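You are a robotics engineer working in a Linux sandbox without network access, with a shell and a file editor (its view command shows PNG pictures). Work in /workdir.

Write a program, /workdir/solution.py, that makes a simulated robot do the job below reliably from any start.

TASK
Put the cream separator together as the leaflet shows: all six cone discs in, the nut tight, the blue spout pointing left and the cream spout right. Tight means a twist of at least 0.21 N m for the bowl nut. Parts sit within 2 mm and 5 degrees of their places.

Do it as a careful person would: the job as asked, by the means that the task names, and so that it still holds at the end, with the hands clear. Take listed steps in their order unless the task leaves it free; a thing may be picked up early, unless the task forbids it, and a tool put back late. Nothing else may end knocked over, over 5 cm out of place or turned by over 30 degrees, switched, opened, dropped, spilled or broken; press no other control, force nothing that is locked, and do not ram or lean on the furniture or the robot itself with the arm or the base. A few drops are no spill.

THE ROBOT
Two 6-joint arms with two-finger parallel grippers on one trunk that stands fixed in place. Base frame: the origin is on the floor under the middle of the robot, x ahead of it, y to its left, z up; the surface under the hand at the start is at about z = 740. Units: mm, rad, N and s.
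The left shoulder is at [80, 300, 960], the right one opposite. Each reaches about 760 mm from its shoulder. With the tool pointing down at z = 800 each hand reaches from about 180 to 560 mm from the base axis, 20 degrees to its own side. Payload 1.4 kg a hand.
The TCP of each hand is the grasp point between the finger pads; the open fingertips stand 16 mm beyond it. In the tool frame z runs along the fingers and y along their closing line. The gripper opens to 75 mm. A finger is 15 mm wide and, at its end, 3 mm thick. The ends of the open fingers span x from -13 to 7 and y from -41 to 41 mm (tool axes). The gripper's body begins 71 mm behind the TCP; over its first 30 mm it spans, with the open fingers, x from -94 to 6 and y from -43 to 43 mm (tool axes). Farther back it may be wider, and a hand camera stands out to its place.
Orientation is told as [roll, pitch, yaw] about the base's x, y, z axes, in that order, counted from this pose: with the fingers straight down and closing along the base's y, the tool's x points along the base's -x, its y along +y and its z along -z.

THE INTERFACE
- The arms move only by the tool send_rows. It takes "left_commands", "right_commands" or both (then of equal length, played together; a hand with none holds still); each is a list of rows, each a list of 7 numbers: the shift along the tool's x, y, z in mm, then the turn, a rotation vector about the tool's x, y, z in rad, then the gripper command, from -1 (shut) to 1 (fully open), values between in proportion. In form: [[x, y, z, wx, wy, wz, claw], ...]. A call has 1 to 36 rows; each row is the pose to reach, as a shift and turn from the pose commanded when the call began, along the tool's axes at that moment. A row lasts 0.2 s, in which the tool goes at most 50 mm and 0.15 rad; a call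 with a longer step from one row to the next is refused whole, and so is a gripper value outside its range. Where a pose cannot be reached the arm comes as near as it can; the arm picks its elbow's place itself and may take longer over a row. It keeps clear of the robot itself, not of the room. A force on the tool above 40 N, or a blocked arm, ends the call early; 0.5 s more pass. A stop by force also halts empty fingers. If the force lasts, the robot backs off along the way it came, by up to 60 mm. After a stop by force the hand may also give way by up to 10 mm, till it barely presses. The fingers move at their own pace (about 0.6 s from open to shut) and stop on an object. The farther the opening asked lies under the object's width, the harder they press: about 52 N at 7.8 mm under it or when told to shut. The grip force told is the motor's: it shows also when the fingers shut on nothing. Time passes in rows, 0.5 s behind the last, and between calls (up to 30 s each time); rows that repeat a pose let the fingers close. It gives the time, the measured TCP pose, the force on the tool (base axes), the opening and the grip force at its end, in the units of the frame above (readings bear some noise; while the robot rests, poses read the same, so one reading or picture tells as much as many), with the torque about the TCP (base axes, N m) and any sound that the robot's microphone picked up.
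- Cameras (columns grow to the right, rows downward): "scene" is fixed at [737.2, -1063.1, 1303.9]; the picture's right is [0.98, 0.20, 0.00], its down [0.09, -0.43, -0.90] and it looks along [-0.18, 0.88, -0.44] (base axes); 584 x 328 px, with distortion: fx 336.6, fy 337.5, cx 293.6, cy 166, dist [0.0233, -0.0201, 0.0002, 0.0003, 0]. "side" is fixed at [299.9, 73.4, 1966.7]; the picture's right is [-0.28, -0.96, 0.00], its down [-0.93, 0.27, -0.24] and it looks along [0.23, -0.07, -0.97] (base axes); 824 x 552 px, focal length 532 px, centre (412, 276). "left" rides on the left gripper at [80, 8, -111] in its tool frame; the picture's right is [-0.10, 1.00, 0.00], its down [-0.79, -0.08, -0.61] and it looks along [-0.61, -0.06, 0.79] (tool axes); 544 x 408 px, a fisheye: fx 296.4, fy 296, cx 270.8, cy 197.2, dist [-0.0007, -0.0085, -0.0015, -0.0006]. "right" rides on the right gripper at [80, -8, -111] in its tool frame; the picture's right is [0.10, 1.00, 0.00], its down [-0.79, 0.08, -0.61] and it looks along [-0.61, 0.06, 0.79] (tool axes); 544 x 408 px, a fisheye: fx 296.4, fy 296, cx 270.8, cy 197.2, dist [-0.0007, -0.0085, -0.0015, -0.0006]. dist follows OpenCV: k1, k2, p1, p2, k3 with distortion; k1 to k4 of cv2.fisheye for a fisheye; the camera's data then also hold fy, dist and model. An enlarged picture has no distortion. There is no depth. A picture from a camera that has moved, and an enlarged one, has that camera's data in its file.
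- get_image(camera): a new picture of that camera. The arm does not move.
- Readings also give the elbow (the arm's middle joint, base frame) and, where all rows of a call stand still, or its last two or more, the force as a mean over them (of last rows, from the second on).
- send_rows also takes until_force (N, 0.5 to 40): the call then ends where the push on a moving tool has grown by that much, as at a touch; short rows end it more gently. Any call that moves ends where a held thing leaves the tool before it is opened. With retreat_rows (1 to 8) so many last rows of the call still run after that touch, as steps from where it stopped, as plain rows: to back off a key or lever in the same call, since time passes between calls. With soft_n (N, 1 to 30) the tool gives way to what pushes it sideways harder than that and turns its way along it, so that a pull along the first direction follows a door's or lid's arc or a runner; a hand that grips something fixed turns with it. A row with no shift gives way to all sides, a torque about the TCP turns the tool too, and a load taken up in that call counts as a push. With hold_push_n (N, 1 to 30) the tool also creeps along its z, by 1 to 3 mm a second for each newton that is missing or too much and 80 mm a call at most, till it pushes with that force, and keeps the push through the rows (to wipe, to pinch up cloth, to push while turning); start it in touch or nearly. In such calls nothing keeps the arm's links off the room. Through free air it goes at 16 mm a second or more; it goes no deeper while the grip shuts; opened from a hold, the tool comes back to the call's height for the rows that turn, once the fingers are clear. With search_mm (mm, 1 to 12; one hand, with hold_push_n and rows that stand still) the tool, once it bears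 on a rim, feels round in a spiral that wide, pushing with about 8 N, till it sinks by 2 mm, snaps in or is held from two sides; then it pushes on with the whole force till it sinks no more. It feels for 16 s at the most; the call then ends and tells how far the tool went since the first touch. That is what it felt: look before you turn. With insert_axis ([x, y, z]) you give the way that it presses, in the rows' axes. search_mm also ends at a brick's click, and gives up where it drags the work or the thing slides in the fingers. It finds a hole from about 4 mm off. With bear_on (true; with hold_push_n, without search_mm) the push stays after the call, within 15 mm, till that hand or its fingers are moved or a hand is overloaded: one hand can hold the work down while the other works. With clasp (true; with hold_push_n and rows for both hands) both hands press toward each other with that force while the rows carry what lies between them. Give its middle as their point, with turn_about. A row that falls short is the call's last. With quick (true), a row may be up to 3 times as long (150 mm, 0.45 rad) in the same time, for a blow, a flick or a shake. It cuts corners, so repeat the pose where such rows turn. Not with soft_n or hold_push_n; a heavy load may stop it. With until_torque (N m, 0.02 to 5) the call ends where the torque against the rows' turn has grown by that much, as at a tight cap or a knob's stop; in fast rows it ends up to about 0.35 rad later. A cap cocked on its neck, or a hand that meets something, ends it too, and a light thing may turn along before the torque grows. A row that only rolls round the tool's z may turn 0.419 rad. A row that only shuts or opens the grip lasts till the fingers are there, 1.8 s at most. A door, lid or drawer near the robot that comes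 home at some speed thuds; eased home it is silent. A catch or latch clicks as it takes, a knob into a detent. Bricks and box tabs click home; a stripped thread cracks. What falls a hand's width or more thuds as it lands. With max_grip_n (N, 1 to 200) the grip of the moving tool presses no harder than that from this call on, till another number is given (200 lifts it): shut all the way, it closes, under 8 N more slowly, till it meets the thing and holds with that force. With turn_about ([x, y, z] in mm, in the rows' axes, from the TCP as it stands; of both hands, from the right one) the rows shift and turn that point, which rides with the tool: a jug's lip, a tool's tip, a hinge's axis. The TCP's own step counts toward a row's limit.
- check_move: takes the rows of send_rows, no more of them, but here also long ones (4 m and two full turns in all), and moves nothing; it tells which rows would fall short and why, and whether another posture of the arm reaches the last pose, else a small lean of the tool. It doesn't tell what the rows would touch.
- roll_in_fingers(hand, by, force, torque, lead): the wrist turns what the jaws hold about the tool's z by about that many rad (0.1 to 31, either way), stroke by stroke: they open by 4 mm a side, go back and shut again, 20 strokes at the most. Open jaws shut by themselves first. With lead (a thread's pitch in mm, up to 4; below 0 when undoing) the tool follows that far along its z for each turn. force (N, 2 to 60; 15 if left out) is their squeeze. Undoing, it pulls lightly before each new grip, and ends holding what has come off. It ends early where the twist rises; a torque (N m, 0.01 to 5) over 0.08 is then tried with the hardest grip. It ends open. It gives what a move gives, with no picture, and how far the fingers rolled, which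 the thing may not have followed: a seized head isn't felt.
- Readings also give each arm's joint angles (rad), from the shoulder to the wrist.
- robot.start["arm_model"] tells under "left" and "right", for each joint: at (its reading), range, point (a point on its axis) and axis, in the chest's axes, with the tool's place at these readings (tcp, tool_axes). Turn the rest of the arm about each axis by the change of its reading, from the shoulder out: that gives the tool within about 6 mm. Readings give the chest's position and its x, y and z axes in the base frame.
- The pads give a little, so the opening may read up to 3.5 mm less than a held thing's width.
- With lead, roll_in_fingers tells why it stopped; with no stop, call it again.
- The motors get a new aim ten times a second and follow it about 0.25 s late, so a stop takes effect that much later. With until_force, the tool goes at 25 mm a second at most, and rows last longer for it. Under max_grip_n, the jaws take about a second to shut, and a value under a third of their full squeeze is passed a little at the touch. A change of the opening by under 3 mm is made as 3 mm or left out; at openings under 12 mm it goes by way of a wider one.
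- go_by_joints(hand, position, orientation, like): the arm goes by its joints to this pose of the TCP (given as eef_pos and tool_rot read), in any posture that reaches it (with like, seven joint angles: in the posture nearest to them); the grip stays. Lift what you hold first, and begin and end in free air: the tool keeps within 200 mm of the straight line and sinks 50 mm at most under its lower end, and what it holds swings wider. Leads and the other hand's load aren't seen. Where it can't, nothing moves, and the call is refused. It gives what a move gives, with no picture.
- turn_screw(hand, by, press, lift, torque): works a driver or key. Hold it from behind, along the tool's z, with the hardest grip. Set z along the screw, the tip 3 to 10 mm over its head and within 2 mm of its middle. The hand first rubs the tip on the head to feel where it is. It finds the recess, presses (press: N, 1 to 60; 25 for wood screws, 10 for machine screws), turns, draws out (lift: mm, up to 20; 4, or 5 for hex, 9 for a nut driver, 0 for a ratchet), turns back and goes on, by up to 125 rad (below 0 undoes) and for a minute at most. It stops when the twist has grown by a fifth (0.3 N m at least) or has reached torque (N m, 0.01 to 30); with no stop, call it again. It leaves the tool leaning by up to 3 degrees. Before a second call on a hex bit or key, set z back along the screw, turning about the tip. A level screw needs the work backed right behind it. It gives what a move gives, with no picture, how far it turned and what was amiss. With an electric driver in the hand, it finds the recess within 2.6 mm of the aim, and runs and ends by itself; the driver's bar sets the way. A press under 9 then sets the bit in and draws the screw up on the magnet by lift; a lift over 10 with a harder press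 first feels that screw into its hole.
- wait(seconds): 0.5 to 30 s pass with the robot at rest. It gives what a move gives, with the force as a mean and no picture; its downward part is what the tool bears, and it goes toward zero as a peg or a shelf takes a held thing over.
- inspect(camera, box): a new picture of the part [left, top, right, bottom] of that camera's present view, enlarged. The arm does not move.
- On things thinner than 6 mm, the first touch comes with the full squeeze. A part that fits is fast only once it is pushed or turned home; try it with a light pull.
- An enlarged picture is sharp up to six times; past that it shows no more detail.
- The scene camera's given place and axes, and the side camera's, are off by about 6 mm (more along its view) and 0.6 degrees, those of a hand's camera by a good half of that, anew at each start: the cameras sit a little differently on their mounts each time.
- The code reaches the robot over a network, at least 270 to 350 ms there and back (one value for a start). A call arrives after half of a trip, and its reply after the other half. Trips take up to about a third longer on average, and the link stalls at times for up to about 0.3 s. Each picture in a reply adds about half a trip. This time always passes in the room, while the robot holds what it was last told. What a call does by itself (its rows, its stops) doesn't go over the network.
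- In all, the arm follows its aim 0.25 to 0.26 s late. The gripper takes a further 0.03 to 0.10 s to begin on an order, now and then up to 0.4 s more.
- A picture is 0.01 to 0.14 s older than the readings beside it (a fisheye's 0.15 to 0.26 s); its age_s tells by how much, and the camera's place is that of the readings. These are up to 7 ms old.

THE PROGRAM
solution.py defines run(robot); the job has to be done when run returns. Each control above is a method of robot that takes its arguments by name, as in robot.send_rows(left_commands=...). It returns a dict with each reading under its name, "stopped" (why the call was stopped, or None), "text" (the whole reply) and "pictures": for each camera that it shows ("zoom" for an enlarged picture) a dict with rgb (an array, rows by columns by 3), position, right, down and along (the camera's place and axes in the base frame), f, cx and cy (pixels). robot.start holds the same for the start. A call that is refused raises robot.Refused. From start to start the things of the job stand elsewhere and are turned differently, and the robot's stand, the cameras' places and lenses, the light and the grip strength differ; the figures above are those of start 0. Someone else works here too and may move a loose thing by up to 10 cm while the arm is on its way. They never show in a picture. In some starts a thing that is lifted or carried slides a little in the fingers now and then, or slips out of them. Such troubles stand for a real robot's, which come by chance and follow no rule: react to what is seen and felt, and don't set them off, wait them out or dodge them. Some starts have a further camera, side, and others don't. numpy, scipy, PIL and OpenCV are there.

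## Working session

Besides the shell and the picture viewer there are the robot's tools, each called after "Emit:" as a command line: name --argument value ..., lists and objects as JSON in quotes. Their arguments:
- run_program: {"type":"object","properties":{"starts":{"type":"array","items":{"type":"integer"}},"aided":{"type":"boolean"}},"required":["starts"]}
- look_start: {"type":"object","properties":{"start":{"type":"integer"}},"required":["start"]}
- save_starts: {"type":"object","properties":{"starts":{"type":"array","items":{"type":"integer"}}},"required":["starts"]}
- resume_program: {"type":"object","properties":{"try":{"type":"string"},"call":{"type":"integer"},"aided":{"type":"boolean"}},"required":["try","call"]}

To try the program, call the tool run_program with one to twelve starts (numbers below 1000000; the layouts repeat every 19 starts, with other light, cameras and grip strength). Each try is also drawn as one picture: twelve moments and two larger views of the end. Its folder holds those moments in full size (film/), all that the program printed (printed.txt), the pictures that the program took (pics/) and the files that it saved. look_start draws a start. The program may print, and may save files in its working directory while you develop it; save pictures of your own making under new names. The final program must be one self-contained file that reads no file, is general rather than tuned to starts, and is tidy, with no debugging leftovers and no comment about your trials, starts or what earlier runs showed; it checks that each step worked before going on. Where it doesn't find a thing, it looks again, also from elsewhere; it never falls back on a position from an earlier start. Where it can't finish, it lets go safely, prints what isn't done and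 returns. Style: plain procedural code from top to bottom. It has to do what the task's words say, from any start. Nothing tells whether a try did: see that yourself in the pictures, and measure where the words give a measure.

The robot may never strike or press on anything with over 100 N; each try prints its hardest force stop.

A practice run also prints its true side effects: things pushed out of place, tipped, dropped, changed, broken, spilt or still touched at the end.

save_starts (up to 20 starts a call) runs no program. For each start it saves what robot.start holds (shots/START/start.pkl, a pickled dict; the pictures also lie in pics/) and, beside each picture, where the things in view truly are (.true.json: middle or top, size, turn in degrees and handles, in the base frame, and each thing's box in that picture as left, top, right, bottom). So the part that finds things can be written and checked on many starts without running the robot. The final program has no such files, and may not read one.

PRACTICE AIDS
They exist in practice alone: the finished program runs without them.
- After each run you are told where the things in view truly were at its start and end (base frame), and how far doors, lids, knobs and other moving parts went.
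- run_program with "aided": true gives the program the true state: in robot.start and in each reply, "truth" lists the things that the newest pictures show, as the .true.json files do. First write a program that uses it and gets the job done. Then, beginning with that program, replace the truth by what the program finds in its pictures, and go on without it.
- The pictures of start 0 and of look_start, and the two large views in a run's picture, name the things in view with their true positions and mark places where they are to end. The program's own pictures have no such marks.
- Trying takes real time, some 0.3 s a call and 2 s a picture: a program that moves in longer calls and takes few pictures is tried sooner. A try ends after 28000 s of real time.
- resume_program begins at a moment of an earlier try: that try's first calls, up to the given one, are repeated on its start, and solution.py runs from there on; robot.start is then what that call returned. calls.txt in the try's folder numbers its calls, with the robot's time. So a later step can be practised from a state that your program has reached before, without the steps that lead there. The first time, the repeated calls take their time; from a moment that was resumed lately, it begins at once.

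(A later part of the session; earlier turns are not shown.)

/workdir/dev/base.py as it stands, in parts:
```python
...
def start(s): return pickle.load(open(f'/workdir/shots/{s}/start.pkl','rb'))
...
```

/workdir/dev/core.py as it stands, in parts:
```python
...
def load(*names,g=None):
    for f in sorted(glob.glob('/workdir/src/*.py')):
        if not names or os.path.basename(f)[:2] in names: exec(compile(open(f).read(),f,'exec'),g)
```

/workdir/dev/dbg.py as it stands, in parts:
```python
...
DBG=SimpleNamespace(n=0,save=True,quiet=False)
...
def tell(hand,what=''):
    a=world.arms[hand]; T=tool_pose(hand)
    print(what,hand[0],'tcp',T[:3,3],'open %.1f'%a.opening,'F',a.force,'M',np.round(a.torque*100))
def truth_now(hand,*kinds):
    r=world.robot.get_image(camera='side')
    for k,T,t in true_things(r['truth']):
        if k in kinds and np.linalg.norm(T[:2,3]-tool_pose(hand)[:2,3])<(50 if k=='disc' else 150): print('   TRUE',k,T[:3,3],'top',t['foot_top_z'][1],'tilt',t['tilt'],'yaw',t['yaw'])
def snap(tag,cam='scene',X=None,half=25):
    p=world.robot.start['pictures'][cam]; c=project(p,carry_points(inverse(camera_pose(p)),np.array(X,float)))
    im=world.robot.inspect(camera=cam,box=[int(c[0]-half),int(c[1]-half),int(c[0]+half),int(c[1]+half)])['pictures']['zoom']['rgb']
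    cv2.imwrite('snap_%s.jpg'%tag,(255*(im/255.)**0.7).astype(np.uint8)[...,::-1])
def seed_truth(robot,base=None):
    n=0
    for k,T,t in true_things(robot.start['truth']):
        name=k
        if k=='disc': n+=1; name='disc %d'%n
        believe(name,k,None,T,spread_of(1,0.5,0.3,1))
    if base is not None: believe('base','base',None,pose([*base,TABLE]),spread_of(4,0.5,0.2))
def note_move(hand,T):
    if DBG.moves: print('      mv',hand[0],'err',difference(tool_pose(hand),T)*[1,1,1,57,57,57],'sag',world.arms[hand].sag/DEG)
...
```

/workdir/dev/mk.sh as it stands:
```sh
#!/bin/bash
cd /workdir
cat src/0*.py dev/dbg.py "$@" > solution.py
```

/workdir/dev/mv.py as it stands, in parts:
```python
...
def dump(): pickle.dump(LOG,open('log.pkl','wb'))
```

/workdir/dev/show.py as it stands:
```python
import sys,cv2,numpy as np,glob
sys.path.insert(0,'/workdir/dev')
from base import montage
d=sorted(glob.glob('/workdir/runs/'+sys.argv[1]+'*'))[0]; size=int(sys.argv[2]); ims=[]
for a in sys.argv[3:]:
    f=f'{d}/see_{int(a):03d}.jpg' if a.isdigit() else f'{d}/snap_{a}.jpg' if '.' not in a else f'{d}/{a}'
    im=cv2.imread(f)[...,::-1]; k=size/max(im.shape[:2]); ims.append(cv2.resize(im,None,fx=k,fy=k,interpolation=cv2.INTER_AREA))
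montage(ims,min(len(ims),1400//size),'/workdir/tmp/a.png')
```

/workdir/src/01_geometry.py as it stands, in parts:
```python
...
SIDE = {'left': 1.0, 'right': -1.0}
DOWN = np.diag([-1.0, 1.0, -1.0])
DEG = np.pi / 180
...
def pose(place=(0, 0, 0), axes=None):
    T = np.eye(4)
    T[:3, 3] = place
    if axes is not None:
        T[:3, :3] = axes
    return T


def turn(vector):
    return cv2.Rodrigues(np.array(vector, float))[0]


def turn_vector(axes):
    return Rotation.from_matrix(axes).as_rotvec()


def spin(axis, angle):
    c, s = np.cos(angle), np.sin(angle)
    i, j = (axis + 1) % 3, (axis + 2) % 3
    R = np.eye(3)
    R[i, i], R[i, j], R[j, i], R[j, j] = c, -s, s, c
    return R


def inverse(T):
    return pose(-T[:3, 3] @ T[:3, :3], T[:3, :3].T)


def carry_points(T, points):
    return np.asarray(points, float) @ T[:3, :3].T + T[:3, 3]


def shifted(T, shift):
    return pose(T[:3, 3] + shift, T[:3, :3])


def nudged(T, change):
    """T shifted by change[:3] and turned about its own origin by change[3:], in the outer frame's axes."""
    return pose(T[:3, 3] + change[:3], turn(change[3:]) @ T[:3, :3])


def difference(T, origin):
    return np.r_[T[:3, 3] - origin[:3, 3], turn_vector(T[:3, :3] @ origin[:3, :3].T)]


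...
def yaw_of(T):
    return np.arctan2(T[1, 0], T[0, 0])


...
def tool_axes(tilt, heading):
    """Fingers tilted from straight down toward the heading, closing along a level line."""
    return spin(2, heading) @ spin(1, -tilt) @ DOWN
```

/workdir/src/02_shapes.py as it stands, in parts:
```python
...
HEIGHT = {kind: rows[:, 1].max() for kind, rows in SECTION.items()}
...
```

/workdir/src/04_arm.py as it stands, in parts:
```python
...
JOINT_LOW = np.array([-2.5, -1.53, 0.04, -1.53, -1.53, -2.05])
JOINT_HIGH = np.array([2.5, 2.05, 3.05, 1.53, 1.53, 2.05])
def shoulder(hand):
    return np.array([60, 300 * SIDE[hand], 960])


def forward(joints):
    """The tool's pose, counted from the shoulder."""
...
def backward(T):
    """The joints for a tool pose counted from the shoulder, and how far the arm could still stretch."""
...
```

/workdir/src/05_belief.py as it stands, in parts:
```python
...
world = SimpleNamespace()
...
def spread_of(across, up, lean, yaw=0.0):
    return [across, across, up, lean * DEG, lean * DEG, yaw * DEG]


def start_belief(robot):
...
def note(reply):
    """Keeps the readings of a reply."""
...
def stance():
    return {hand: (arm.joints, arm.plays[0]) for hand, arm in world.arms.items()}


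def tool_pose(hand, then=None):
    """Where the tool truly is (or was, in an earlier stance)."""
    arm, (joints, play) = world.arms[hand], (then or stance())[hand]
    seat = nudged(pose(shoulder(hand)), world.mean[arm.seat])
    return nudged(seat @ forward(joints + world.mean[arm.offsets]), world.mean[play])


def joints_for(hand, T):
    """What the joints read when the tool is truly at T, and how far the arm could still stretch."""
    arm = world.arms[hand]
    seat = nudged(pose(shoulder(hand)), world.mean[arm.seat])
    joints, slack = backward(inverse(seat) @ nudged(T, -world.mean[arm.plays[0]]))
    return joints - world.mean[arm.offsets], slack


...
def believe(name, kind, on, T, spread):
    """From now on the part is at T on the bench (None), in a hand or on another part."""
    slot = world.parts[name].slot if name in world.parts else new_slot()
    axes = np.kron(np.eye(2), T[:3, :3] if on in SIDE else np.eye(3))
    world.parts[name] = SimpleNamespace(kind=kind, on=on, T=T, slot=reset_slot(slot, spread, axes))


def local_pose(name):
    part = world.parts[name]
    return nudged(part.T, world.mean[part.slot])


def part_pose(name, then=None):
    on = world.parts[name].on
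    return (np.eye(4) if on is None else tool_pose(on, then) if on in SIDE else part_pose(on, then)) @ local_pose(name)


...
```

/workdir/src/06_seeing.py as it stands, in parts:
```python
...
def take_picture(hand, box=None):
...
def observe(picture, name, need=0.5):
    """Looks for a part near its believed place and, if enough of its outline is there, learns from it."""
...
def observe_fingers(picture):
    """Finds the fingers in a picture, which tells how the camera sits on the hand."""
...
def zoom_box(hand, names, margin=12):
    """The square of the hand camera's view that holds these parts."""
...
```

```bash
cd /workdir && cat dev/core.py && cat > dev/fr.py <<'EOF'
import sys,pickle; sys.path.insert(0,'/workdir/dev')
from core import load; load(g=globals())
np.set_printoptions(suppress=True,precision=2,linewidth=170)
log=pickle.load(open('runs/018_start5/log.pkl','rb')); h='right'
J=lambda T:backward(shifted(T,-shoulder(h)))[0]
from scipy.optimize import least_squares
rows=[]
for i in range(1,len(log)):
    if log[i][0]=='go': continue
    s=np.sign(J(log[i][1])-J(log[i-1][1])); rows.append((J(log[i][1]),s,log[i][2],log[i][3],log[i][0]))
def res(x):
    return np.array([difference(r,shifted(forward(q-s*x[:6]*DEG-x[6:]*DEG),shoulder(h)))*[1,1,1,150,150,150] for q,s,r,_,_ in rows])
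f=least_squares(lambda x:res(x).ravel(),np.zeros(12)); print(f.x)
R=res(f.x)*[1,1,1,57/150,57/150,57/150]
for r,row in zip(R,rows): print(row[4],r,np.array(row[3])-0)
print(R.std(0))
EOF
python dev/fr.py; cat runs/018_start5/calls.txt | head -8
```

```text
import glob,pickle,sys,os,json,time
def load(*names,g=None):
    for f in sorted(glob.glob('/workdir/src/*.py')):
        if not names or os.path.basename(f)[:2] in names: exec(compile(open(f).read(),f,'exec'),g)
[ 0.17  0.38  0.27  0.24  0.2   0.21  0.02 -0.02  0.03 -0.13 -0.01  0.07]
-1 1.5 [-0.9  -0.46  1.34  0.05 -0.27  0.06] [ 0.06 -0.3   0.    2.    0.85  1.59  0.05]
+1 1.5 [-0.36 -0.52 -0.87 -0.03  0.11 -0.14] [ 0.11 -0.26  0.    2.05  0.9   1.64  0.09]
-1 1.5 [-1.   -0.36  0.04 -0.28  0.01 -0.16] [ 0.07 -0.3   0.    2.    0.85  1.6   0.05]
+1 1.5 [ 0.54 -0.42 -0.47  0.23  0.28 -0.13] [ 0.1  -0.26  0.    2.04  0.9   1.63  0.09]
-1 0.6 [-0.09  0.59  1.66  0.08 -0.23  0.24] [ 0.08 -0.29  0.    2.02  0.87  1.6   0.07]
+1 0.6 [ 0.37 -0.2  -0.32  0.04  0.01  0.03] [ 0.09 -0.27  0.    2.03  0.88  1.62  0.08]
-1 0.6 [ 0.21  0.09  1.16  0.08 -0.23  0.24] [ 0.07 -0.28  0.    2.02  0.87  1.6   0.06]
+1 0.6 [-0.13 -1.2  -0.92 -0.06  0.01  0.03] [ 0.09 -0.28  0.    2.04  0.88  1.62  0.07]
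-1 1.5 [ 0.6  -1.73 -2.1  -0.13  0.3  -0.1 ] [ 0.06 -0.25  0.    2.01  0.89  1.59  0.09]
+1 1.5 [-0.08 -0.71 -0.01  0.12 -0.18  0.14] [ 0.1  -0.3   0.    2.05  0.85  1.63  0.04]
-1 1.5 [ 0.12 -1.38  0.41  0.18 -0.01  0.14] [-0.03  0.04  0.    1.79  0.49  1.54 -0.03]
+1 1.5 [ 0.09  0.56 -1.33  0.02  0.09 -0.24] [0.02 0.08 0.   1.84 0.53 1.59 0.02]
-1 1.5 [-0.98 -0.68  0.71  0.14 -0.18 -0.24] [-0.03  0.04  0.    1.8   0.49  1.55 -0.02]
+1 1.5 [ 0.09 -1.04  0.67  0.24 -0.13  0.17] [0.02 0.08 0.   1.84 0.53 1.58 0.02]
-1 0.6 [-0.07 -0.72  0.43 -0.05  0.03  0.06] [-0.01  0.06  0.    1.81  0.51  1.56 -0.01]
+1 0.6 [ 0.28  0.84 -0.21 -0.12 -0.14  0.07] [0.01 0.07 0.   1.83 0.52 1.58 0.01]
-1 0.6 [-0.27  1.18 -1.57  0.04  0.2   0.14] [-0.01  0.06  0.    1.81  0.51  1.56 -0.01]
+1 0.6 [-1.52 -0.36 -1.51 -0.03  0.14 -0.02] [0.01 0.07 0.   1.83 0.52 1.58 0.01]
-1 1.5 [-0.52  0.08 -0.66 -0.27 -0.02  0.04] [-0.02  0.08  0.    1.8   0.53  1.55  0.02]
+1 1.5 [-0.89  0.55  0.04  0.07  0.   -0.04] [ 0.02  0.04  0.    1.84  0.49  1.59 -0.02]
-1 1.5 [ 0.89 -0.13  2.28  0.09 -0.46  0.19] [-0.02  0.75  0.    0.92  0.56  1.54 -0.02]
+1 1.5 [-0.53 -0.3  -0.12  0.01 -0.12 -0.13] [0.02 0.79 0.   0.97 0.61 1.59 0.02]
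-1 1.5 [-1.01  0.17  0.08  0.08  0.   -0.04] [-0.02  0.75  0.    0.92  0.57  1.55 -0.02]
+1 1.5 [ 0.27  0.3   0.98  0.29 -0.41 -0.02] [0.02 0.79 0.   0.97 0.61 1.59 0.02]
-1 0.6 [ 1.16 -0.16 -0.    0.16 -0.19 -0.05] [-0.01  0.78  0.    0.93  0.58  1.56 -0.01]
+1 0.6 [-0.01 -0.19  0.22 -0.1  -0.13 -0.07] [0.01 0.78 0.   0.94 0.6  1.58 0.  ]
-1 0.6 [-0.54  0.84 -1.4   0.16  0.21  0.23] [-0.01  0.77  0.    0.93  0.59  1.56 -0.01]
+1 0.6 [-1.21 -2.49 -3.08 -0.03  0.27 -0.1 ] [0.   0.78 0.   0.96 0.59 1.57 0.  ]
-1 1.5 [-1.72  0.32 -1.01 -0.11  0.1   0.02] [-0.02  0.79  0.    0.93  0.61  1.55  0.02]
+1 1.5 [-0.19  0.49 -0.53  0.04  0.01 -0.01] [ 0.02  0.76  0.    0.96  0.57  1.59 -0.02]
-1 1.5 [ 0.94  0.08 -1.06  0.03  0.03  0.16] [-0.02  0.94  0.    1.19 -0.44  1.54 -0.02]
+1 1.5 [-0.16  0.99  1.41  0.04 -0.25  0.25] [ 0.02  0.97  0.    1.24 -0.41  1.59  0.02]
-1 1.5 [ 1.64 -1.02 -2.56  0.11  0.33 -0.13] [-0.02  0.94  0.    1.18 -0.43  1.55 -0.02]
+1 1.5 [ 1.24  1.99  2.81  0.03 -0.42  0.3 ] [ 0.02  0.97  0.    1.23 -0.4   1.59  0.02]
-1 0.6 [ 1.45  0.4  -0.87  0.03 -0.11  0.14] [-0.01  0.95  0.    1.2  -0.43  1.56 -0.01]
+1 0.6 [ 0.87  0.42  0.46 -0.01 -0.33  0.08] [ 0.01  0.96  0.    1.22 -0.42  1.58  0.01]
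-1 0.6 [ 3.05  0.7   3.63 -0.1  -0.63  0.15] [-0.01  0.95  0.    1.19 -0.43  1.56 -0.01]
+1 0.6 [ 2.47 -1.28  2.56  0.04 -0.33 -0.09] [ 0.01  0.96  0.    1.21 -0.41  1.58  0.01]
-1 1.5 [ 0.71 -0.09 -1.86  0.13  0.23  0.06] [-0.02  0.98  0.    1.19 -0.39  1.55  0.02]
+1 1.5 [-0.84  0.65 -2.35 -0.06  0.18 -0.05] [ 0.02  0.93  0.    1.25 -0.45  1.59 -0.02]
[1.   0.85 1.47 0.12 0.23 0.14]
1 1.3 s go_by_joints
2 3.0 s send_rows
3 4.8 s send_rows
4 7.1 s send_rows
5 8.7 s send_rows
6 10.4 s send_rows
7 12.2 s send_rows
8 13.9 s send_rows
```

```bash
cd /workdir && cat >> dev/fr.py <<'EOF'
def jac(q):
    T=forward(q); return np.array([difference(forward(q+1e-6*e),T)/1e-6*[1e-3,1e-3,1e-3,1,1,1] for e in np.eye(6)]).T
A=[];b=[]
for tag,T,rd,ja,F,st in log:
    q=J(rd); dq=J(T)-q; M=np.linalg.inv(jac(q).T)[:3]*dq; A.append(M); b.append(F)
A=np.vstack(A); b=np.concatenate(b); k=np.linalg.lstsq(A,b,rcond=None)[0]; print(k,(A@k-b).std(),b.std())
print(np.c_[(A@k).reshape(-1,3),b.reshape(-1,3)][::2])
EOF
python dev/fr.py | tail -25
```

```text
+1 1.5 [-0.84  0.65 -2.35 -0.06  0.18 -0.05] [ 0.02  0.93  0.    1.25 -0.45  1.59 -0.02]
[1.   0.85 1.47 0.12 0.23 0.14]
[-29.27 -29.8   -2.31  20.05 -19.68  19.45] 1.44187333019817 1.5924211789608107
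[[ 0.96  0.11 -0.49  2.4  -1.    1.7 ]
 [-0.71 -0.44  0.24 -0.2  -0.2   2.  ]
 [ 0.14 -0.9   0.06 -0.3  -1.4   0.1 ]
 [-0.56 -0.38  0.29 -0.7  -0.2   1.2 ]
 [-0.89 -0.51  0.38 -0.6   0.3   1.2 ]
 [ 0.56 -1.15 -0.17  2.1  -0.7   0.8 ]
 [ 0.78 -0.47 -0.67  0.5   0.1  -0.4 ]
 [-0.01 -0.03 -0.39  0.2   0.7  -1.8 ]
 [ 0.72  0.14 -0.76  0.8   0.3  -1.3 ]
 [ 0.9   0.45 -0.56 -0.1   0.9  -1.1 ]
 [-0.97  1.03  0.4  -1.7   1.2  -1.2 ]
 [-1.09  0.3   0.31 -5.5  -0.1  -2.2 ]
 [-1.31 -0.18  0.65  0.5  -0.3   0.  ]
 [-1.14 -0.39  1.01  0.4  -0.8   0.7 ]
 [-0.97 -0.06  0.44  0.5  -0.6   1.7 ]
 [-1.01 -0.4   0.53 -0.2  -0.5   0.7 ]
 [ 0.72 -0.31 -0.22 10.    0.1   3.2 ]
 [ 1.09  0.07 -1.    0.7   0.6  -1.2 ]
 [ 1.26  0.18 -1.7  -1.8   1.   -1.4 ]
 [ 1.52  0.15 -0.99  1.2   0.2  -0.9 ]
 [ 1.66  0.23 -1.    1.    0.6  -0.1 ]
 [-0.24  0.18 -0.21 -3.5  -0.4   0.  ]]
```

```bash
cd /workdir && cat > src/07_moving.py <<'EOF'
# ---------------------------------------------------------------- moving

DEAD_BAND = np.array([0.15, 0.38, 0.29, 0.28, 0.22, 0.21]) * DEG
STIFFNESS = np.array([80, 80, 80, 40, 10, 10]) * 1000.0
WEIGHT = {'ring': 0, 'disc': 0.15, 'necked disc': 0.2, 'hood': 2.2, 'nut': 0.4, 'milk spout': 0.8, 'cream spout': 0.8,
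          'chamber': 1.0, 'float': 0.2, 'can': 2.0}


def held_by(hand):
    return next((name for name, part in world.parts.items() if part.on == hand), None)


def send(hand, aims, opening=None, **options):
    """Sends the poses to aim at in one call, and keeps track of the last one."""
    arm = world.arms[hand]
    if opening is not None:
        arm.grip = float(np.clip(opening / 37.5 - 1, -1, 1))
    steps = [inverse(arm.aim) @ T for T in aims]
    rows = [[*map(float, T[:3, 3]), *map(float, turn_vector(T[:3, :3])), arm.grip] for T in steps]
    reply = note(world.robot.send_rows(**{hand + '_commands': rows}, **options))
    arm.aim, arm.moved = arm.read if reply['stopped'] else aims[-1], True
    return reply


def anchor(hand):
    """Tells the arm, in free air, to be where it is, so that its aim is known exactly."""
    arm = world.arms[hand]
    arm.aim, arm.sag, arm.moved = arm.read, np.zeros(6), True
    angles = Rotation.from_matrix(arm.aim[:3, :3] @ DOWN).as_euler('xyz')
    note(world.robot.go_by_joints(hand=hand, position=arm.aim[:3, 3].tolist(), orientation=angles.tolist()))


def between(start, end, step, swing=0.11):
    change = difference(end, start)
    count = int(np.ceil(max(np.linalg.norm(change[:3]) / step, np.linalg.norm(change[3:]) / swing, 1e-6)))
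    return [nudged(start, change * k / count) for k in range(1, count + 1)]


def strain(joints, point, force):
    """How far ahead of the joints their aims must lie for a point of the tool to exert this force."""
    here = carry_points(forward(joints), point)
    return np.array([(carry_points(forward(joints + 1e-4 * e), point) - here) @ force / 1e-4 for e in np.eye(6)]) / STIFFNESS


def follow(hand, path, forces=None, opening=None, **options):
    """Takes the tool through true poses, one to a row, leading each joint by its friction and its load."""
    arm, name, aims = world.arms[hand], held_by(hand), []
    point = carry_points(local_pose(name), [0, 0, HEIGHT[world.parts[name].kind] / 2]) if name else np.zeros(3)
    lift = np.array([0, 0, WEIGHT[world.parts[name].kind] if name else 0])
    reached = arm.joints
    for k, T in enumerate(path):
        joints = joints_for(hand, T)[0]
        led = joints + DEAD_BAND * np.clip((joints - reached) / (0.08 * DEG), -1, 1)
        reached = np.clip(reached, led - DEAD_BAND, led + DEAD_BAND)
        led += arm.sag + strain(joints, point, lift if forces is None else lift + forces[k])
        aims += between(aims[-1] if aims else arm.aim, shifted(forward(led), shoulder(hand)), 48, 0.145)
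    for first in range(0, len(aims), 34):
        piece = aims[first:first + 34]
        if send(hand, piece + piece[-1:] * 2, opening, **options)['stopped']:
            return False
    note_move(hand, path[-1], led - joints, np.sign(joints - joints_for(hand, path[max(0, len(path) - 3)])[0]), point, forces)
    return True


def move(hand, *stops, step=36, free=True, **options):
    """Takes the tool through true poses along straight lines and eases it in at the last."""
    arm, path = world.arms[hand], [tool_pose(hand)]
    for stop in stops:
        path += between(path[-1], stop, step)
    path[-1:] = [nudged(path[-1], difference(path[-2], path[-1]) * share) for share in (0.4, 0.1, 0)]
    done = follow(hand, path[1:], **options)
    if done and free:
        arm.sag = np.clip(arm.sag + 0.25 * (joints_for(hand, stops[-1])[0] - arm.joints), -2 * DEG, 2 * DEG)
    return done


def settle(hand, T, within=1.2, tries=3):
    for _ in range(tries):
        error = difference(T, tool_pose(hand))
        if np.linalg.norm(error[:3] * [1, 1, 0.6]) < within and np.linalg.norm(error[3:]) < 0.7 * DEG:
            break
        move(hand, T, step=10)


def set_grip(hand, opening, force=200):
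    arm = world.arms[hand]
    send(hand, [arm.aim] * (6 if force < 200 else 3), opening, max_grip_n=force)
    return arm.opening


EOF
python - <<'EOF'
import re
p='/workdir/dev/dbg.py'; s=open(p).read()
s=s[:s.index('def note_move')]+'''def note_move(hand,T,lead,direction,point,forces):
    a=world.arms[hand]; n=held_by(hand)
    DBG.log.append((hand,joints_for(hand,T)[0],lead,direction,a.joints,point,n and world.parts[n].kind,forces is not None,DBG.tag))
    if DBG.moves: print('      mv',hand[0],'err',difference(tool_pose(hand),T)*[1,1,1,57,57,57],'sag',a.sag/DEG)
DBG.moves=False; DBG.log=[]; DBG.tag='free'
def checkpoint(tag):
    d={k:v for k,v in vars(world).items() if k!='robot'}
    print('CHECKPOINT',tag,'calls',DBG.calls); pickle.dump(d,open('world_%s.pkl'%tag,'wb')); pickle.dump(DBG.log,open('log.pkl','wb'))
DBG.calls=0
class Counted:
    def __init__(s,robot,start=None): s.r=robot; s.start=start or robot.start; s.Refused=robot.Refused
    def __getattr__(s,k):
        f=getattr(s.r,k)
        def g(**kw):
            DBG.calls+=1; r=f(**kw); DBG.last=r
            t=r['text']
            if r.get('stopped'): print('   STOPPED',r['stopped'])
            if r.get('sound'): print('   SOUND',r['sound'])
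            return r
        return g
def restore(robot,path,start):
    vars(world).update(pickle.load(open(path,'rb'))); world.robot=Counted(robot,pickle.load(open('/workdir/shots/%d/start.pkl'%start,'rb')))
'''
open(p,'w').write(s)
EOF
cat > dev/x0.py <<'EOF'
def begin(robot,base,hands=('right',)):
    start_belief(Counted(robot)); seed_truth(robot,base); DBG.save=False
    for h in hands:
        p=dict(robot.start['pictures'][h]); p.update(hand=h,stance=stance(),opening=75); observe_fingers(p); anchor(h)
        for tilt,hd,y in ((20,-25,280),(35,-15,280)):
            move(h,pose([340,y*SIDE[h],1030],tool_axes(tilt*DEG,hd*DEG*SIDE[h])))
            p=take_picture(h); observe_fingers(p); DBG.quiet=True
            print([n for n in ['base','can','cream spout','milk spout','chamber','hood','float','disc 1','disc 3','disc 5'] if observe(p,n)]); DBG.quiet=False
        print(h,world.mean[world.arms[h].offsets]/DEG,world.mean[world.arms[h].lens][:3])
    DBG.save=True
def grasp_pose(P,tilt,heading,height,side=0,pad=(1,0,10)):
    R=tool_axes(tilt,heading); return pose(P[:3,3]+spin(2,heading)@[0,side,height]-R@pad,R)
def up(T,z): return shifted(T,[0,0,z])
def hold(h,name,spread=(1.5,1.5,3)):
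    believe(name,world.parts[name].kind,h,inverse(tool_pose(h))@part_pose(name),spread_of(*spread))
def look(h,*names,wide=False,need=0.4):
    p=take_picture(h,None if wide else zoom_box(h,names)); return [observe(p,n,need) for n in names]
def pick(h,name,tilt,heading,height,side=0,pad=(1,0,10),opening=75,force=15,clear=45,near=14,rise=35):
    G=lambda:grasp_pose(part_pose(name),tilt*DEG,heading*DEG,height,side,pad)
    T=tool_pose(h); z=max(T[2,3],G()[2,3]+90)
    move(h,up(T,z-T[2,3]),up(G(),z-G()[2,3]),up(G(),clear),opening=opening); look(h,name,wide=True)
    move(h,up(G(),near),step=20); look(h,name)
    move(h,G(),step=10); settle(h,G()); tell(h,'at grasp '+name)
    set_grip(h,0,force); tell(h,'gripped'); hold(h,name)
    move(h,up(tool_pose(h),rise),step=10); tell(h,'lifted'); look(h,name); truth_now(h,world.parts[name].kind)
def tool_for(h,name,place,heading=None,tilt=None):
    """tool pose that puts the held part upright at place"""
    L=local_pose(name); ax=L[:3,2]; t=np.arccos(-ax[2]) if tilt is None else tilt*DEG
    R=tool_axes(t,heading*DEG)
    if tilt is None: a=R@ax; R=turn(np.cross(a,[0,0,1]))@R
    return pose(np.array(place)-R@L[:3,3],R)
def axis(z): return carry_points(part_pose('base'),[0,0,z])
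def foot(name): return part_pose(name)[2,3]-axis(0)[2]
def hover(h,name,heading,z,tilt=None):
    G=lambda:tool_for(h,name,axis(z),heading,tilt)
    T=tool_pose(h); move(h,up(T,G()[2,3]+15-T[2,3]),up(G(),15),G(),step=30)
    look(h,'base',name); settle(h,G()); tell(h,'hover'); truth_now(h,world.parts[name].kind); print('   believed',part_pose(name)[:3,3],axis(0))
def lower(h,name,heading,z,tilt=None,step=6,**kw):
    DBG.tag='lower'; move(h,tool_for(h,name,axis(z),heading,tilt),step=step,free=False,**kw); tell(h,'lowered to %.0f is %.1f %s'%(z,foot(name),part_pose(name)[:2,3]-axis(foot(name))[:2])); DBG.tag='free'
def wiggle(h,name,heading,side,push,n=10,tilt=None):
    T=tool_for(h,name,axis(foot(name)),heading,tilt)
    F=[[side*np.cos(k*2.83),side*np.sin(k*2.83),-push] for k in range(n) for _ in range(2)]+[[0,0,-push]]*2
    follow(h,[T]*len(F),np.array(F)); tell(h,'wiggled %.1f %.1f is %.1f %s'%(side,push,foot(name),part_pose(name)[:2,3]-axis(foot(name))[:2]))
def seat(h,name,heading,z,tol=3,tilt=None):
    for side,push in ((1.5,1.5),(2.5,2),(3.5,3),(0,0)):
        lower(h,name,heading,z,tilt)
        if foot(name)<z+tol or not side: return
        wiggle(h,name,heading,side,push,tilt=tilt)
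def release(h,name,opening,z,rise=40):
    a=world.arms[h]; a.sag=np.zeros(6); send(h,[a.read]*2); P=part_pose(name)
    set_grip(h,opening); believe(name,world.parts[name].kind,'base',pose([0,0,z],spin(2,yaw_of(P))),spread_of(1,3,2,3)); truth_now(h,world.parts[name].kind)
    move(h,up(tool_pose(h),rise),step=15); look(h,name)
EOF
cat > dev/x3.py <<'EOF'
def run(robot):
    begin(robot,(595,0),('left','right')); h='left'; B=[592,2,880]
    move('right',pose([300,-380,1000],tool_axes(20*DEG,-15*DEG)))
    DBG.quiet=True
    pick(h,'ring',43,44,2,side=-33.8,pad=(2,0,11.5),opening=18,force=10,near=16)
    hover(h,'ring',-29,200); lower(h,'ring',-29,120); release(h,'ring',12,108); move(h,up(tool_pose(h),70))
    for i,(name,hd) in enumerate((('disc 3',-15),('disc 2',0),('disc 1',10),('disc 6',-5),('disc 5',5),('disc 4',15),('necked disc',-12))):
        z=114+4*i
        if name.startswith('disc'): pick(h,name,43,hd,0.7)
        else: pick(h,name,43,hd,30,pad=(0,0,6),opening=45,near=25)
        hover(h,name,-29,192); seat(h,name,-29,z+6,5)
        release(h,name,75 if name.startswith('disc') else 45,z); move(h,up(tool_pose(h),70))
    DBG.quiet=False; DBG.moves=True; checkpoint('discs')
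    pick(h,'hood',43,-34,61,pad=(0,0,8),opening=55,near=25,force=30)
    hover(h,'hood',-29,195); checkpoint('hoodhover')
    lower(h,'hood',-29,150); seat(h,'hood',-29,110,5)
    release(h,'hood',55,112); snap('hood','side',B,30)
    move(h,up(tool_pose(h),30),pose([330,380,1000],tool_axes(20*DEG,10*DEG))); h='right'
    pick(h,'nut',40,33,8,pad=(1,0,10),opening=50,force=20,near=18)
    hover(h,'nut',29,197); checkpoint('nuthover')
    seat(h,'nut',29,181); truth_now(h,'nut'); checkpoint('nut')
    look(h,'hood','nut'); print(DBG.last['text'])
EOF
dev/mk.sh dev/x0.py dev/x3.py
```

```text
(no output)
```

Emit:
run_program --starts '[5]' --aided true

```text
start 5: the program ran to its end; ended at 452 s after 232 calls; force stops 0; side effects: sep nut is still touched; picture: runs/019_start5/film.png
truly, at the start (base frame, mm): sealing ring middle [432.0, 464.0, 762.0], turned -91.0 degrees; cone disc middle [430.0, 376.0, 769.0], turned -91.0 degrees; cone disc middle [429.0, 288.0, 769.0], turned -91.0 degrees; cone disc middle [427.0, 200.0, 769.0], turned -91.0 degrees; cone disc middle [522.0, 462.0, 769.0], turned -91.0 degrees; cone disc middle [520.0, 374.0, 769.0], turned -91.0 degrees; cone disc middle [519.0, 286.0, 769.0], turned -91.0 degrees; necked disc middle [517.0, 198.0, 778.0], turned -91.0 degrees; bowl hood middle [481.0, 13.0, 773.0], turned -174.0 degrees; milk spout middle [680.0, 236.0, 770.0], turned 121.0 degrees; cream spout middle [541.0, -225.0, 761.0], turned -65.0 degrees; float chamber middle [773.0, -49.0, 768.0], turned 61.0 degrees; float middle [488.0, -451.0, 752.0], turned -83.0 degrees; milk can middle [709.0, -452.0, 783.0], turned 178.0 degrees; bowl nut middle [413.0, -66.0, 746.0], turned -48.0 degrees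; peg board middle [474.0, 331.0, 760.0], turned -91.0 degrees
truly, at the end (base frame, mm): sealing ring middle [432.0, 465.0, 762.0], turned -93.0 degrees; cone disc middle [595.0, 0.0, 871.0], turned -130.0 degrees; cone disc middle [594.0, 0.0, 867.0], turned -120.0 degrees; cone disc middle [595.0, 0.0, 863.0], turned -107.0 degrees; cone disc middle [594.0, 0.0, 882.0], turned -134.0 degrees; cone disc middle [594.0, 0.0, 879.0], turned -127.0 degrees; cone disc middle [594.0, 0.0, 875.0], turned -115.0 degrees; necked disc middle [595.0, 0.0, 895.0], turned -105.0 degrees; bowl hood middle [594.0, 0.0, 883.0], turned -169.0 degrees; milk spout middle [680.0, 236.0, 770.0], turned 121.0 degrees; cream spout middle [541.0, -225.0, 761.0], turned -65.0 degrees; float chamber middle [773.0, -49.0, 768.0], turned 61.0 degrees; float middle [488.0, -451.0, 752.0], turned -83.0 degrees; milk can middle [709.0, -452.0, 783.0], turned 178.0 degrees; bowl nut middle [595.0, 0.0, 934.0], turned -42.0 degrees; separator crank middle [686.0, 0.0, 769.0], turned to -0.0 degrees (shut 0.0, open 360.0)
truly, parts that move: separator crank turns from 0 (shut) to 360 (open) degrees: -0 at the start, -0 to -0 on the way, -0 at the end
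inno [ 0.8  0.3 -0.8] dist 153
   TRUE nut [412. -65. 775.] top 787.0 tilt 0 yaw -47.0
      mv r err [-0.1  1.4 -1.8 -0.1  0.   0.1] sag [ 0.   0.1 -0.2 -0.  -0.   0. ]
   see#104 r z base fit 0.89 OK at [594.   -1.7 741. ] axis [-0.2 -0.2] inno [-1.8  3.4  2.3] dist 284
   see#105 r z nut fit 0.93 OK at [591.5  -0.2 932.7] axis [0.2 0.3] inno [-0.  -0.1  0.4] dist 153
      mv r err [-0.8  0.8  4.1  0.3 -0.3  0.1] sag [-0.   0.  -0.1 -0.  -0.1  0. ]
      mv r err [-1.1 -1.1 -3.7 -0.4  0.4  0.2] sag [-0.   0.2 -0.2  0.  -0.  -0. ]
      mv r err [-0.4 -0.3  0.4  0.1  0.2  0. ] sag [-0.   0.2 -0.4  0.1 -0.   0.1]
hover r tcp [589.8  -4.5 955. ] open 28.8 F [ 0.7  0.4 -0.1] M [-1.  1.  2.]
   TRUE nut [595.   1. 937.] top 949.0 tilt 0 yaw -51.0
   believed [593.2  -2.2 938.2] [594.1  -1.6 740.8]
CHECKPOINT nuthover calls 223
      mv r err [ 0.6  0.5  7.   0.4 -0.6 -0.1] sag [-0.   0.2 -0.4  0.   0.   0. ]
lowered to 181 is 188.0 [0.8 0.6] r tcp [590.9  -3.7 945.6] open 27.4 F [-1.8 -1.7  0.6] M [ -6.  -4. -11.]
      mv r err [ 1.   0.6 -0.1  0.  -0.1 -0.3] sag [-0.   0.2 -0.4  0.   0.   0. ]
wiggled 1.5 1.5 is 188.0 [1.  0.6] r tcp [591.3  -3.6 945.6] open 27.4 F [3.  2.2 3.6] M [ -9.   5. -10.]
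      mv r err [ 0.8 -0.   7.   0.5 -0.6 -0.4] sag [-0.   0.2 -0.4  0.   0.   0. ]
lowered to 181 is 188.0 [1.  0.1] r tcp [591.1  -4.2 945.6] open 27.4 F [-4.7 -2.5 -0.6] M [ -6.  -3. -14.]
      mv r err [ 0.2  1.1 -0.4  0.2 -0.2 -0.6] sag [-0.   0.2 -0.4  0.   0.   0. ]
wiggled 2.5 2.0 is 187.6 [0.3 1.2] r tcp [590.5  -3.1 945.2] open 27.4 F [-5.4 -2.5 -0.5] M [  4.  -5. -21.]
      mv r err [ 0.8  0.2  6.7  0.5 -0.5 -0.6] sag [-0.   0.2 -0.4  0.   0.   0. ]
lowered to 181 is 187.7 [1.  0.3] r tcp [591.1  -4.  945.3] open 27.4 F [-1.2 -0.8  0.8] M [ -7.   0. -15.]
      mv r err [ 1.2  0.1 -0.3  0.1 -0.1 -0.7] sag [-0.   0.2 -0.4  0.   0.   0. ]
wiggled 3.5 3.0 is 187.5 [1.2 0.1] r tcp [591.5  -4.1 945.1] open 27.4 F [0.9 1.7 4.2] M [ -9.   2. -17.]
      mv r err [ 1.   0.8  7.2  0.3 -0.5 -0.7] sag [-0.   0.2 -0.4  0.   0.   0. ]
lowered to 181 is 188.2 [1.2 0.9] r tcp [591.3  -3.3 945.8] open 27.4 F [3.7 2.  3. ] M [ -4.   5. -19.]
   TRUE nut [595.   0. 928.] top 940.0 tilt 0 yaw -42.0
CHECKPOINT nut calls 231
   see#106 r z hood fit 0.88 OK at [594.   -1.1 850.8] axis [-0.2 -0.3] inno [ 0.1 -0.2  0.3] dist 192
   see#107 r z nut fit 0.86 OK at [595.1  -1.5 929.6] axis [-0.4 -0.2] inno [ 0.1 -0.2 -1.2] dist 152
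2.06 times; it has an f, cx and cy of its own
```

```bash
cd /workdir; cut -c1-170 runs/019_start5/printed.txt | sed -n 9,140p
```

```text
['base', 'can', 'cream spout', 'chamber', 'hood', 'float', 'disc 1', 'disc 3', 'disc 5']
   see#36 r w fingers fit 0.89 OK at [ 339.7 -279.2 1029.8] axis [31.8  8.5] inno [ 0.   0.1 -0.1] dist 144
['base', 'can', 'cream spout', 'milk spout', 'chamber', 'hood', 'float', 'disc 1', 'disc 3', 'disc 5']
right [ 0.5  0.1  0.1  1.7  1.1 -2.4] [ 4.3  1.  -6.1]
at grasp ring l tcp [451.7 435.  771.4] open 17.6 F [ 1.4  0.4 -0.8] M [ 2.  0. -4.]
gripped l tcp [451.3 435.  771.1] open 0.0 F [ 0.2 -0.3  0.5] M [ 2.  0. -3.]
lifted l tcp [451.9 435.3 806.2] open 0.0 F [-0.6 -1.1 -1.3] M [-1. -1.  1.]
   TRUE ring [432. 465. 760.] top 764.0 tilt 0 yaw -93.0
hover l tcp [572.1 -27.8 951.3] open 0.0 F [ 3.9 -2.3  1.5] M [-2.  2. -1.]
   believed [594.2  -0.9 940.2] [594.   -1.1 740.5]
lowered to 120 is 120.6 [-0.1  0.3] l tcp [571.4 -27.5 872.2] open 0.0 F [-2.   1.  -0.4] M [ 1. -4. -1.]
at grasp disc 3 l tcp [420.4 201.7 768. ] open 74.9 F [ 0.3 -0.1  2.4] M [ 2.  1. -4.]
gripped l tcp [419.2 201.6 766.6] open 58.7 F [0.2 1.3 0.2] M [-1.  1. -4.]
lifted l tcp [419.4 201.5 802.5] open 58.7 F [ 0.1 -0.2 -1.6] M [ 0. -1.  2.]
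   TRUE disc [427. 200. 794.] top 812.0 tilt 0 yaw -91.0
hover l tcp [587.3   1.5 939.1] open 58.3 F [ 2.8 -2.2 -0.1] M [1. 4. 3.]
   TRUE disc [595.  -1. 931.] top 949.0 tilt 1 yaw -108.0
   believed [593.2  -1.5 931.9] [593.9  -1.3 740.6]
lowered to 120 is 119.7 [-0.  1.] l tcp [587.6   2.8 867.5] open 58.3 F [ 0.2 -0.8 -0.1] M [4. 2. 4.]
   TRUE disc [595.   0. 854.] top 872.0 tilt 0 yaw -107.0
at grasp disc 2 l tcp [420.8 289.5 767.9] open 74.9 F [ 0.2  0.5 -1.5] M [-2. -3.  2.]
gripped l tcp [420.3 289.4 767.5] open 59.0 F [ 0.1  0.2 -0.5] M [-2.  5. -4.]
lifted l tcp [421.3 289.  802.8] open 59.0 F [ 1.8 -0.3 -2. ] M [ 2. -3. -2.]
   TRUE disc [430. 289. 794.] top 812.0 tilt 0 yaw -91.0
hover l tcp [586.6   3.3 938.9] open 59.0 F [ 0.9 -0.8  1.1] M [ 4. -1.  2.]
   TRUE disc [596.   1. 931.] top 949.0 tilt 0 yaw -119.0
   TRUE disc [595.   0. 854.] top 872.0 tilt 0 yaw -107.0
   believed [593.9  -0.4 931.6] [594.   -1.5 740.6]
lowered to 124 is 125.1 [-0.5 -0.1] l tcp [586.    2.2 873.1] open 59.0 F [-2.4  1.5  1.1] M [-1. -3. -1.]
   TRUE disc [594.   0. 858.] top 876.0 tilt 0 yaw -120.0
   TRUE disc [595.   0. 854.] top 872.0 tilt 0 yaw -107.0
at grasp disc 1 l tcp [423.2 376.2 768.8] open 74.9 F [-0.7 -0.5  1.6] M [-3.  5.  2.]
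gripped l tcp [424.4 377.1 768.2] open 58.3 F [ 0.  -0.9 -0.5] M [-2.  0.  0.]
lifted l tcp [425.4 377.  803.9] open 58.3 F [ 0.1  1.1 -0.9] M [ 0. -1.  3.]
   TRUE disc [431. 377. 794.] top 812.0 tilt 0 yaw -91.0
hover l tcp [588.2   1.  942.1] open 58.3 F [-2.5  2.6 -0.6] M [-4. -2. -2.]
   TRUE disc [594.   1. 929.] top 949.0 tilt 2 yaw -130.0
   TRUE disc [594.   0. 858.] top 876.0 tilt 0 yaw -120.0
   TRUE disc [595.   0. 854.] top 872.0 tilt 0 yaw -107.0
   believed [592.5  -1.1 933.2] [594.   -1.5 740.7]
lowered to 128 is 126.6 [ 0.8 -0.4] l tcp [590.    0.2 876.2] open 58.3 F [ 2.4 -1.7  0. ] M [-6. -1. -4.]
   TRUE disc [595.   0. 862.] top 881.0 tilt 1 yaw -130.0
   TRUE disc [594.   0. 858.] top 876.0 tilt 0 yaw -120.0
   TRUE disc [595.   0. 854.] top 872.0 tilt 0 yaw -107.0
at grasp disc 6 l tcp [512.6 287.4 768.6] open 74.9 F [ 1.1 -0.4 -0.8] M [1. 4. 1.]
gripped l tcp [511.4 287.3 768.2] open 59.0 F [ 0.2 -0.1 -0.3] M [0. 1. 1.]
lifted l tcp [512.9 287.2 803.9] open 59.0 F [ 0.4 -0.2 -1.5] M [-1. -4. -2.]
   TRUE disc [520. 286. 795.] top 813.0 tilt 0 yaw -91.0
hover l tcp [586.6   1.3 940. ] open 59.0 F [-1.6  1.8 -0.7] M [ 2. -6. -1.]
   TRUE disc [595.   0. 862.] top 881.0 tilt 1 yaw -130.0
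   TRUE disc [594.   0. 858.] top 876.0 tilt 0 yaw -120.0
   TRUE disc [595.   0. 854.] top 872.0 tilt 0 yaw -107.0
   TRUE disc [594.   0. 931.] top 949.0 tilt 0 yaw -115.0
   believed [592.7  -1.9 931.5] [594.   -1.6 740.7]
lowered to 132 is 131.8 [-0.1  0.3] l tcp [587.4   1.8 881. ] open 59.0 F [-1.4  1.5  0.1] M [ 0. -1.  1.]
   TRUE disc [595.   0. 862.] top 881.0 tilt 1 yaw -130.0
   TRUE disc [594.   0. 858.] top 876.0 tilt 0 yaw -120.0
   TRUE disc [595.   0. 854.] top 872.0 tilt 0 yaw -107.0
   TRUE disc [595.   0. 866.] top 885.0 tilt 0 yaw -115.0
at grasp disc 5 l tcp [514.3 375.2 769.6] open 74.9 F [-0.7 -0.9  1.8] M [-1.  3.  0.]
gripped l tcp [513.3 374.9 767.7] open 59.0 F [-1.2  0.2  1.4] M [ 2. -6.  2.]
lifted l tcp [514.4 374.2 802.2] open 59.0 F [ 0.5 -0.2 -1.5] M [ 4.  0. -1.]
   TRUE disc [521. 374. 793.] top 811.0 tilt 0 yaw -91.0
hover l tcp [587.6   1.8 940.7] open 59.0 F [-4.3  2.2 -1.5] M [-1. -5. -6.]
   TRUE disc [595.   0. 862.] top 881.0 tilt 1 yaw -130.0
   TRUE disc [594.   0. 858.] top 876.0 tilt 0 yaw -120.0
   TRUE disc [595.   0. 854.] top 872.0 tilt 0 yaw -107.0
   TRUE disc [595.   1. 932.] top 950.0 tilt 0 yaw -125.0
   TRUE disc [595.   0. 866.] top 885.0 tilt 0 yaw -115.0
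   believed [593.6  -1.4 932.8] [593.9  -1.6 740.7]
lowered to 136 is 135.8 [ 0.7 -0.6] l tcp [588.2   0.8 884.4] open 59.0 F [-1.2  0.4  0.1] M [-2. -2. -2.]
   TRUE disc [595.   0. 862.] top 880.0 tilt 0 yaw -130.0
   TRUE disc [594.   0. 858.] top 876.0 tilt 0 yaw -120.0
   TRUE disc [595.   0. 854.] top 872.0 tilt 0 yaw -107.0
   TRUE disc [595.   0. 870.] top 888.0 tilt 0 yaw -127.0
   TRUE disc [595.   0. 866.] top 884.0 tilt 0 yaw -115.0
at grasp disc 4 l tcp [516.6 461.9 769.9] open 74.9 F [ 0.4 -0.5  1.1] M [-5.  4. -1.]
gripped l tcp [516.8 461.9 769.3] open 58.7 F [-0.6 -0.9  1.2] M [ 0. -5.  5.]
lifted l tcp [516.9 461.3 803. ] open 58.7 F [-0.6 -0.6 -1.5] M [ 2.  0. -2.]
   TRUE disc [522. 462. 792.] top 811.0 tilt 0 yaw -91.0
hover l tcp [590.7   0.4 948.2] open 58.7 F [-0.5  0.7 -0.5] M [-2. -1. -1.]
   TRUE disc [595.   0. 862.] top 880.0 tilt 0 yaw -130.0
   TRUE disc [594.   0. 858.] top 876.0 tilt 0 yaw -120.0
   TRUE disc [595.   0. 854.] top 872.0 tilt 0 yaw -107.0
   TRUE disc [596.   0. 937.] top 956.0 tilt 0 yaw -135.0
   TRUE disc [595.   0. 870.] top 888.0 tilt 0 yaw -127.0
   TRUE disc [595.   0. 866.] top 884.0 tilt 0 yaw -115.0
   believed [595.2  -1.9 938.6] [593.9  -1.7 740.7]
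lowered to 140 is 138.7 [ 0.1 -0.5] l tcp [589.1  -0.2 889. ] open 58.7 F [ 0.4 -0.5  0.8] M [-1.  0.  3.]
   TRUE disc [595.   0. 862.] top 880.0 tilt 0 yaw -130.0
   TRUE disc [594.   0. 858.] top 876.0 tilt 0 yaw -120.0
   TRUE disc [595.   0. 854.] top 872.0 tilt 0 yaw -107.0
   TRUE disc [595.   0. 874.] top 892.0 tilt 0 yaw -135.0
   TRUE disc [595.   0. 870.] top 888.0 tilt 0 yaw -127.0
   TRUE disc [595.   0. 866.] top 884.0 tilt 0 yaw -115.0
at grasp necked disc l tcp [512.4 199.  794.1] open 44.6 F [-0.6  1.1  0.4] M [-2. -2.  1.]
gripped l tcp [513.  199.  794.1] open 23.8 F [-0.7 -0.4  0.3] M [3. 5. 1.]
lifted l tcp [511.9 199.1 828. ] open 23.8 F [ 0.1 -1.  -1.5] M [ 1. -2. -3.]
   TRUE necked disc [516. 198. 792.] top 829.0 tilt 0 yaw -91.0
hover l tcp [590.4  -0.2 968.7] open 23.8 F [-3.4  2.4 -1.6] M [-2. -1. -3.]
   TRUE necked disc [595.   0. 933.] top 970.0 tilt 0 yaw -108.0
   believed [594.   -2.  934.1] [594.   -1.7 740.8]
lowered to 144 is 139.0 [-1.1  0.6] l tcp [589.1   0.3 914.4] open 23.8 F [-2.5  1.5 -1. ] M [ 2. -4. -3.]
   TRUE necked disc [594.   0. 877.] top 914.0 tilt 0 yaw -108.0
CHECKPOINT discs calls 181
      mv l err [ 5.9 -3.4  6.8 -0.7 -0.8  0.1] sag [ 0.   0.2 -0.8 -0.1  0.   0. ]
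   see#95 l w hood fit 0.85 OK at [480.4  12.6 740. ] axis [ 0.  -0.5] inno [-2.  -0.6 -0.1] dist 199
      mv l err [ 2.5 -0.9  1.4 -0.4 -0.3  0.1] sag [-0.   0.1 -0.5 -0.1  0.   0. ]
   see#96 l z hood fit 0.84 OK at [480.4  12.6 740.1] axis [-0.1 -0.3] inno [-1.6 -0.5 -0.7] dist 185
      mv l err [ 2.3 -1.   2.1 -0.1 -0.4 -0.1] sag [-0.1  0.1 -0.5 -0.1 -0.   0. ]
      mv l err [ 1.5 -1.4  1.9 -0.1 -0.1 -0.1] sag [-0.1  0.1 -0.4 -0.1  0.  -0. ]
      mv l err [ 1.9 -0.7  1.6 -0.1 -0.2 -0. ] sag [-0.1  0.1 -0.2 -0.1 -0.  -0. ]
      mv l err [ 1.7 -1.1  1.7 -0.1 -0.2 -0. ] sag [-0.1  0.1 -0.1 -0.2 -0.  -0. ]
at grasp hood l tcp [477.5  14.6 808.6] open 54.7 F [-0.4 -0.5  0.4] M [ 0. -2.  1.]
gripped l tcp [477.2  14.2 808.8] open 32.8 F [ 1.5  0.4 -0.4] M [-1.  2. -2.]
      mv l err [-1.3  1.4 -3.   0.6  0.6 -0. ] sag [-0.1  0.1 -0.  -0.2 -0.  -0.1]
lifted l tcp [475.9  15.6 840.8] open 32.8 F [-0.8  0.2 -3.3] M [-5. -5.  3.]
   see#97 l z hood fit 0.88 OK at [477.3  13.8 771.8] axis [ 0.4 -0.9] inno [0.3 0.2 0.5] dist 171
   TRUE hood [479.  15. 770.] top 839.0 tilt 1 yaw -174.0
      mv l err [ -4.7  -1.  -10.8   0.9   1.5  -0.3] sag [-0.1  0.   0.  -0.4 -0.  -0.1]
   see#98 l z base fit 0.32 NO at [593.   -0.7 739.3] axis [0.1 0.1] inno [ 0.2 -1.6 -1.1] dist 319
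   see#99 l z hood fit 0.88 OK at [588.   -2.7 928. ] axis [ 1.2 -0.7] inno [-0.  -0.1 -0. ] dist 171
      mv l err [-0.2  0.2  3.2 -0.1 -0.3  0. ] sag [-0.  -0.1 -0.2 -0.5 -0.  -0.1]
      mv l err [-1.1 -0.6  4.3 -0.2 -0.1 -0.2] sag [-0.   0.  -0.3 -0.5 -0.  -0.1]
      mv l err [-0.4  0.3  2.9  0.1 -0.1  0.2] sag [-0.  -0.   0.  -0.7 -0.1 -0.1]
hover l tcp [ 589.4    0.2 1007.3] open 32.8 F [ 7.7 -5.4  2.2] M [ 5.  7. -3.]
   TRUE hood [590.   0. 934.] top 1001.0 tilt 0 yaw -169.0
   believed [593.3  -1.6 938.7] [594.   -1.7 740.7]
CHECKPOINT hoodhover calls 199
      mv l err [-1.2  0.  -2.1  0.2  0.3  0.1] sag [ 0.  -0.   0.2 -0.8 -0.  -0.1]
lowered to 150 is 147.9 [-1.5  0.3] l tcp [588.8  -0.1 957.3] open 32.8 F [ 4.3 -1.6 -1.7] M [5. 0. 4.]
      mv l err [ 0.1  1.1  0.8  0.1 -0.1  0.3] sag [ 0.  -0.   0.2 -0.8 -0.  -0.1]
```

```bash
cd /workdir && cat > dev/x6.py <<'EOF'
def can_reach(h,T,slack=12):
    j,s=joints_for(h,T); return s>slack and (j>JOINT_LOW+0.06).all() and (j<JOINT_HIGH-0.06).all()
def nut_pose(z,heading,tilt=75*DEG):
    R=tool_axes(tilt,heading); pad=np.array([0,0,6.]); low=-(R@([6.7,0,15]-pad))[2]
    return pose(axis(z+3.5+low)-R@pad,R)
def run(robot):
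    restore(robot,'/workdir/runs/019_start5/world_nut.pkl',5); h='right'; a=world.arms[h]; DBG.quiet=False
    release(h,'nut',55,188,rise=25)
    d=axis(0)-shoulder(h); h0=np.arctan2(d[1],d[0])
    ok=[x for x in np.arange(-90,91,2)*DEG if can_reach(h,nut_pose(185,h0+x))]; hi,lo=h0+max(ok),h0+min(ok); print('range',hi/DEG,lo/DEG)
    z=188
    move(h,up(nut_pose(z,h0),25),nut_pose(z,h0),step=20); look(h,'hood','nut'); now=h0
    for k in range(14):
        move(h,*[nut_pose(z,x) for x in np.linspace(now,hi,int((hi-now)/0.105)+2)[1:]],opening=50); settle(h,nut_pose(z,hi))
        set_grip(h,0,20); tell(h,'gripped')
        hs=np.linspace(hi,lo,int((hi-lo)/0.1)+2)
        done=follow(h,[nut_pose(z-2.4*(hi-x)/2/np.pi,x) for x in hs[1:]],until_torque=0.3); now=lo
        tell(h,'stroke %d'%k); T=tool_pose(h); now=np.arctan2(T[1,2],T[0,2]); print('   heading',now/DEG,'err',difference(T,nut_pose(z,now))*[1,1,1,57,57,57]); truth_now(h,'nut','hood')
        z-=2.4*(hi-now)/2/np.pi
        if not done: print(DBG.last['text'][:100]); checkpoint('tight'); break
        send(h,[a.read]*2); set_grip(h,50)
        if k%4==3: look(h,'hood','nut')
EOF
dev/mk.sh dev/x0.py dev/x6.py; python dev/show.py 019 450 47 48 49
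```

```text
(no output)
```

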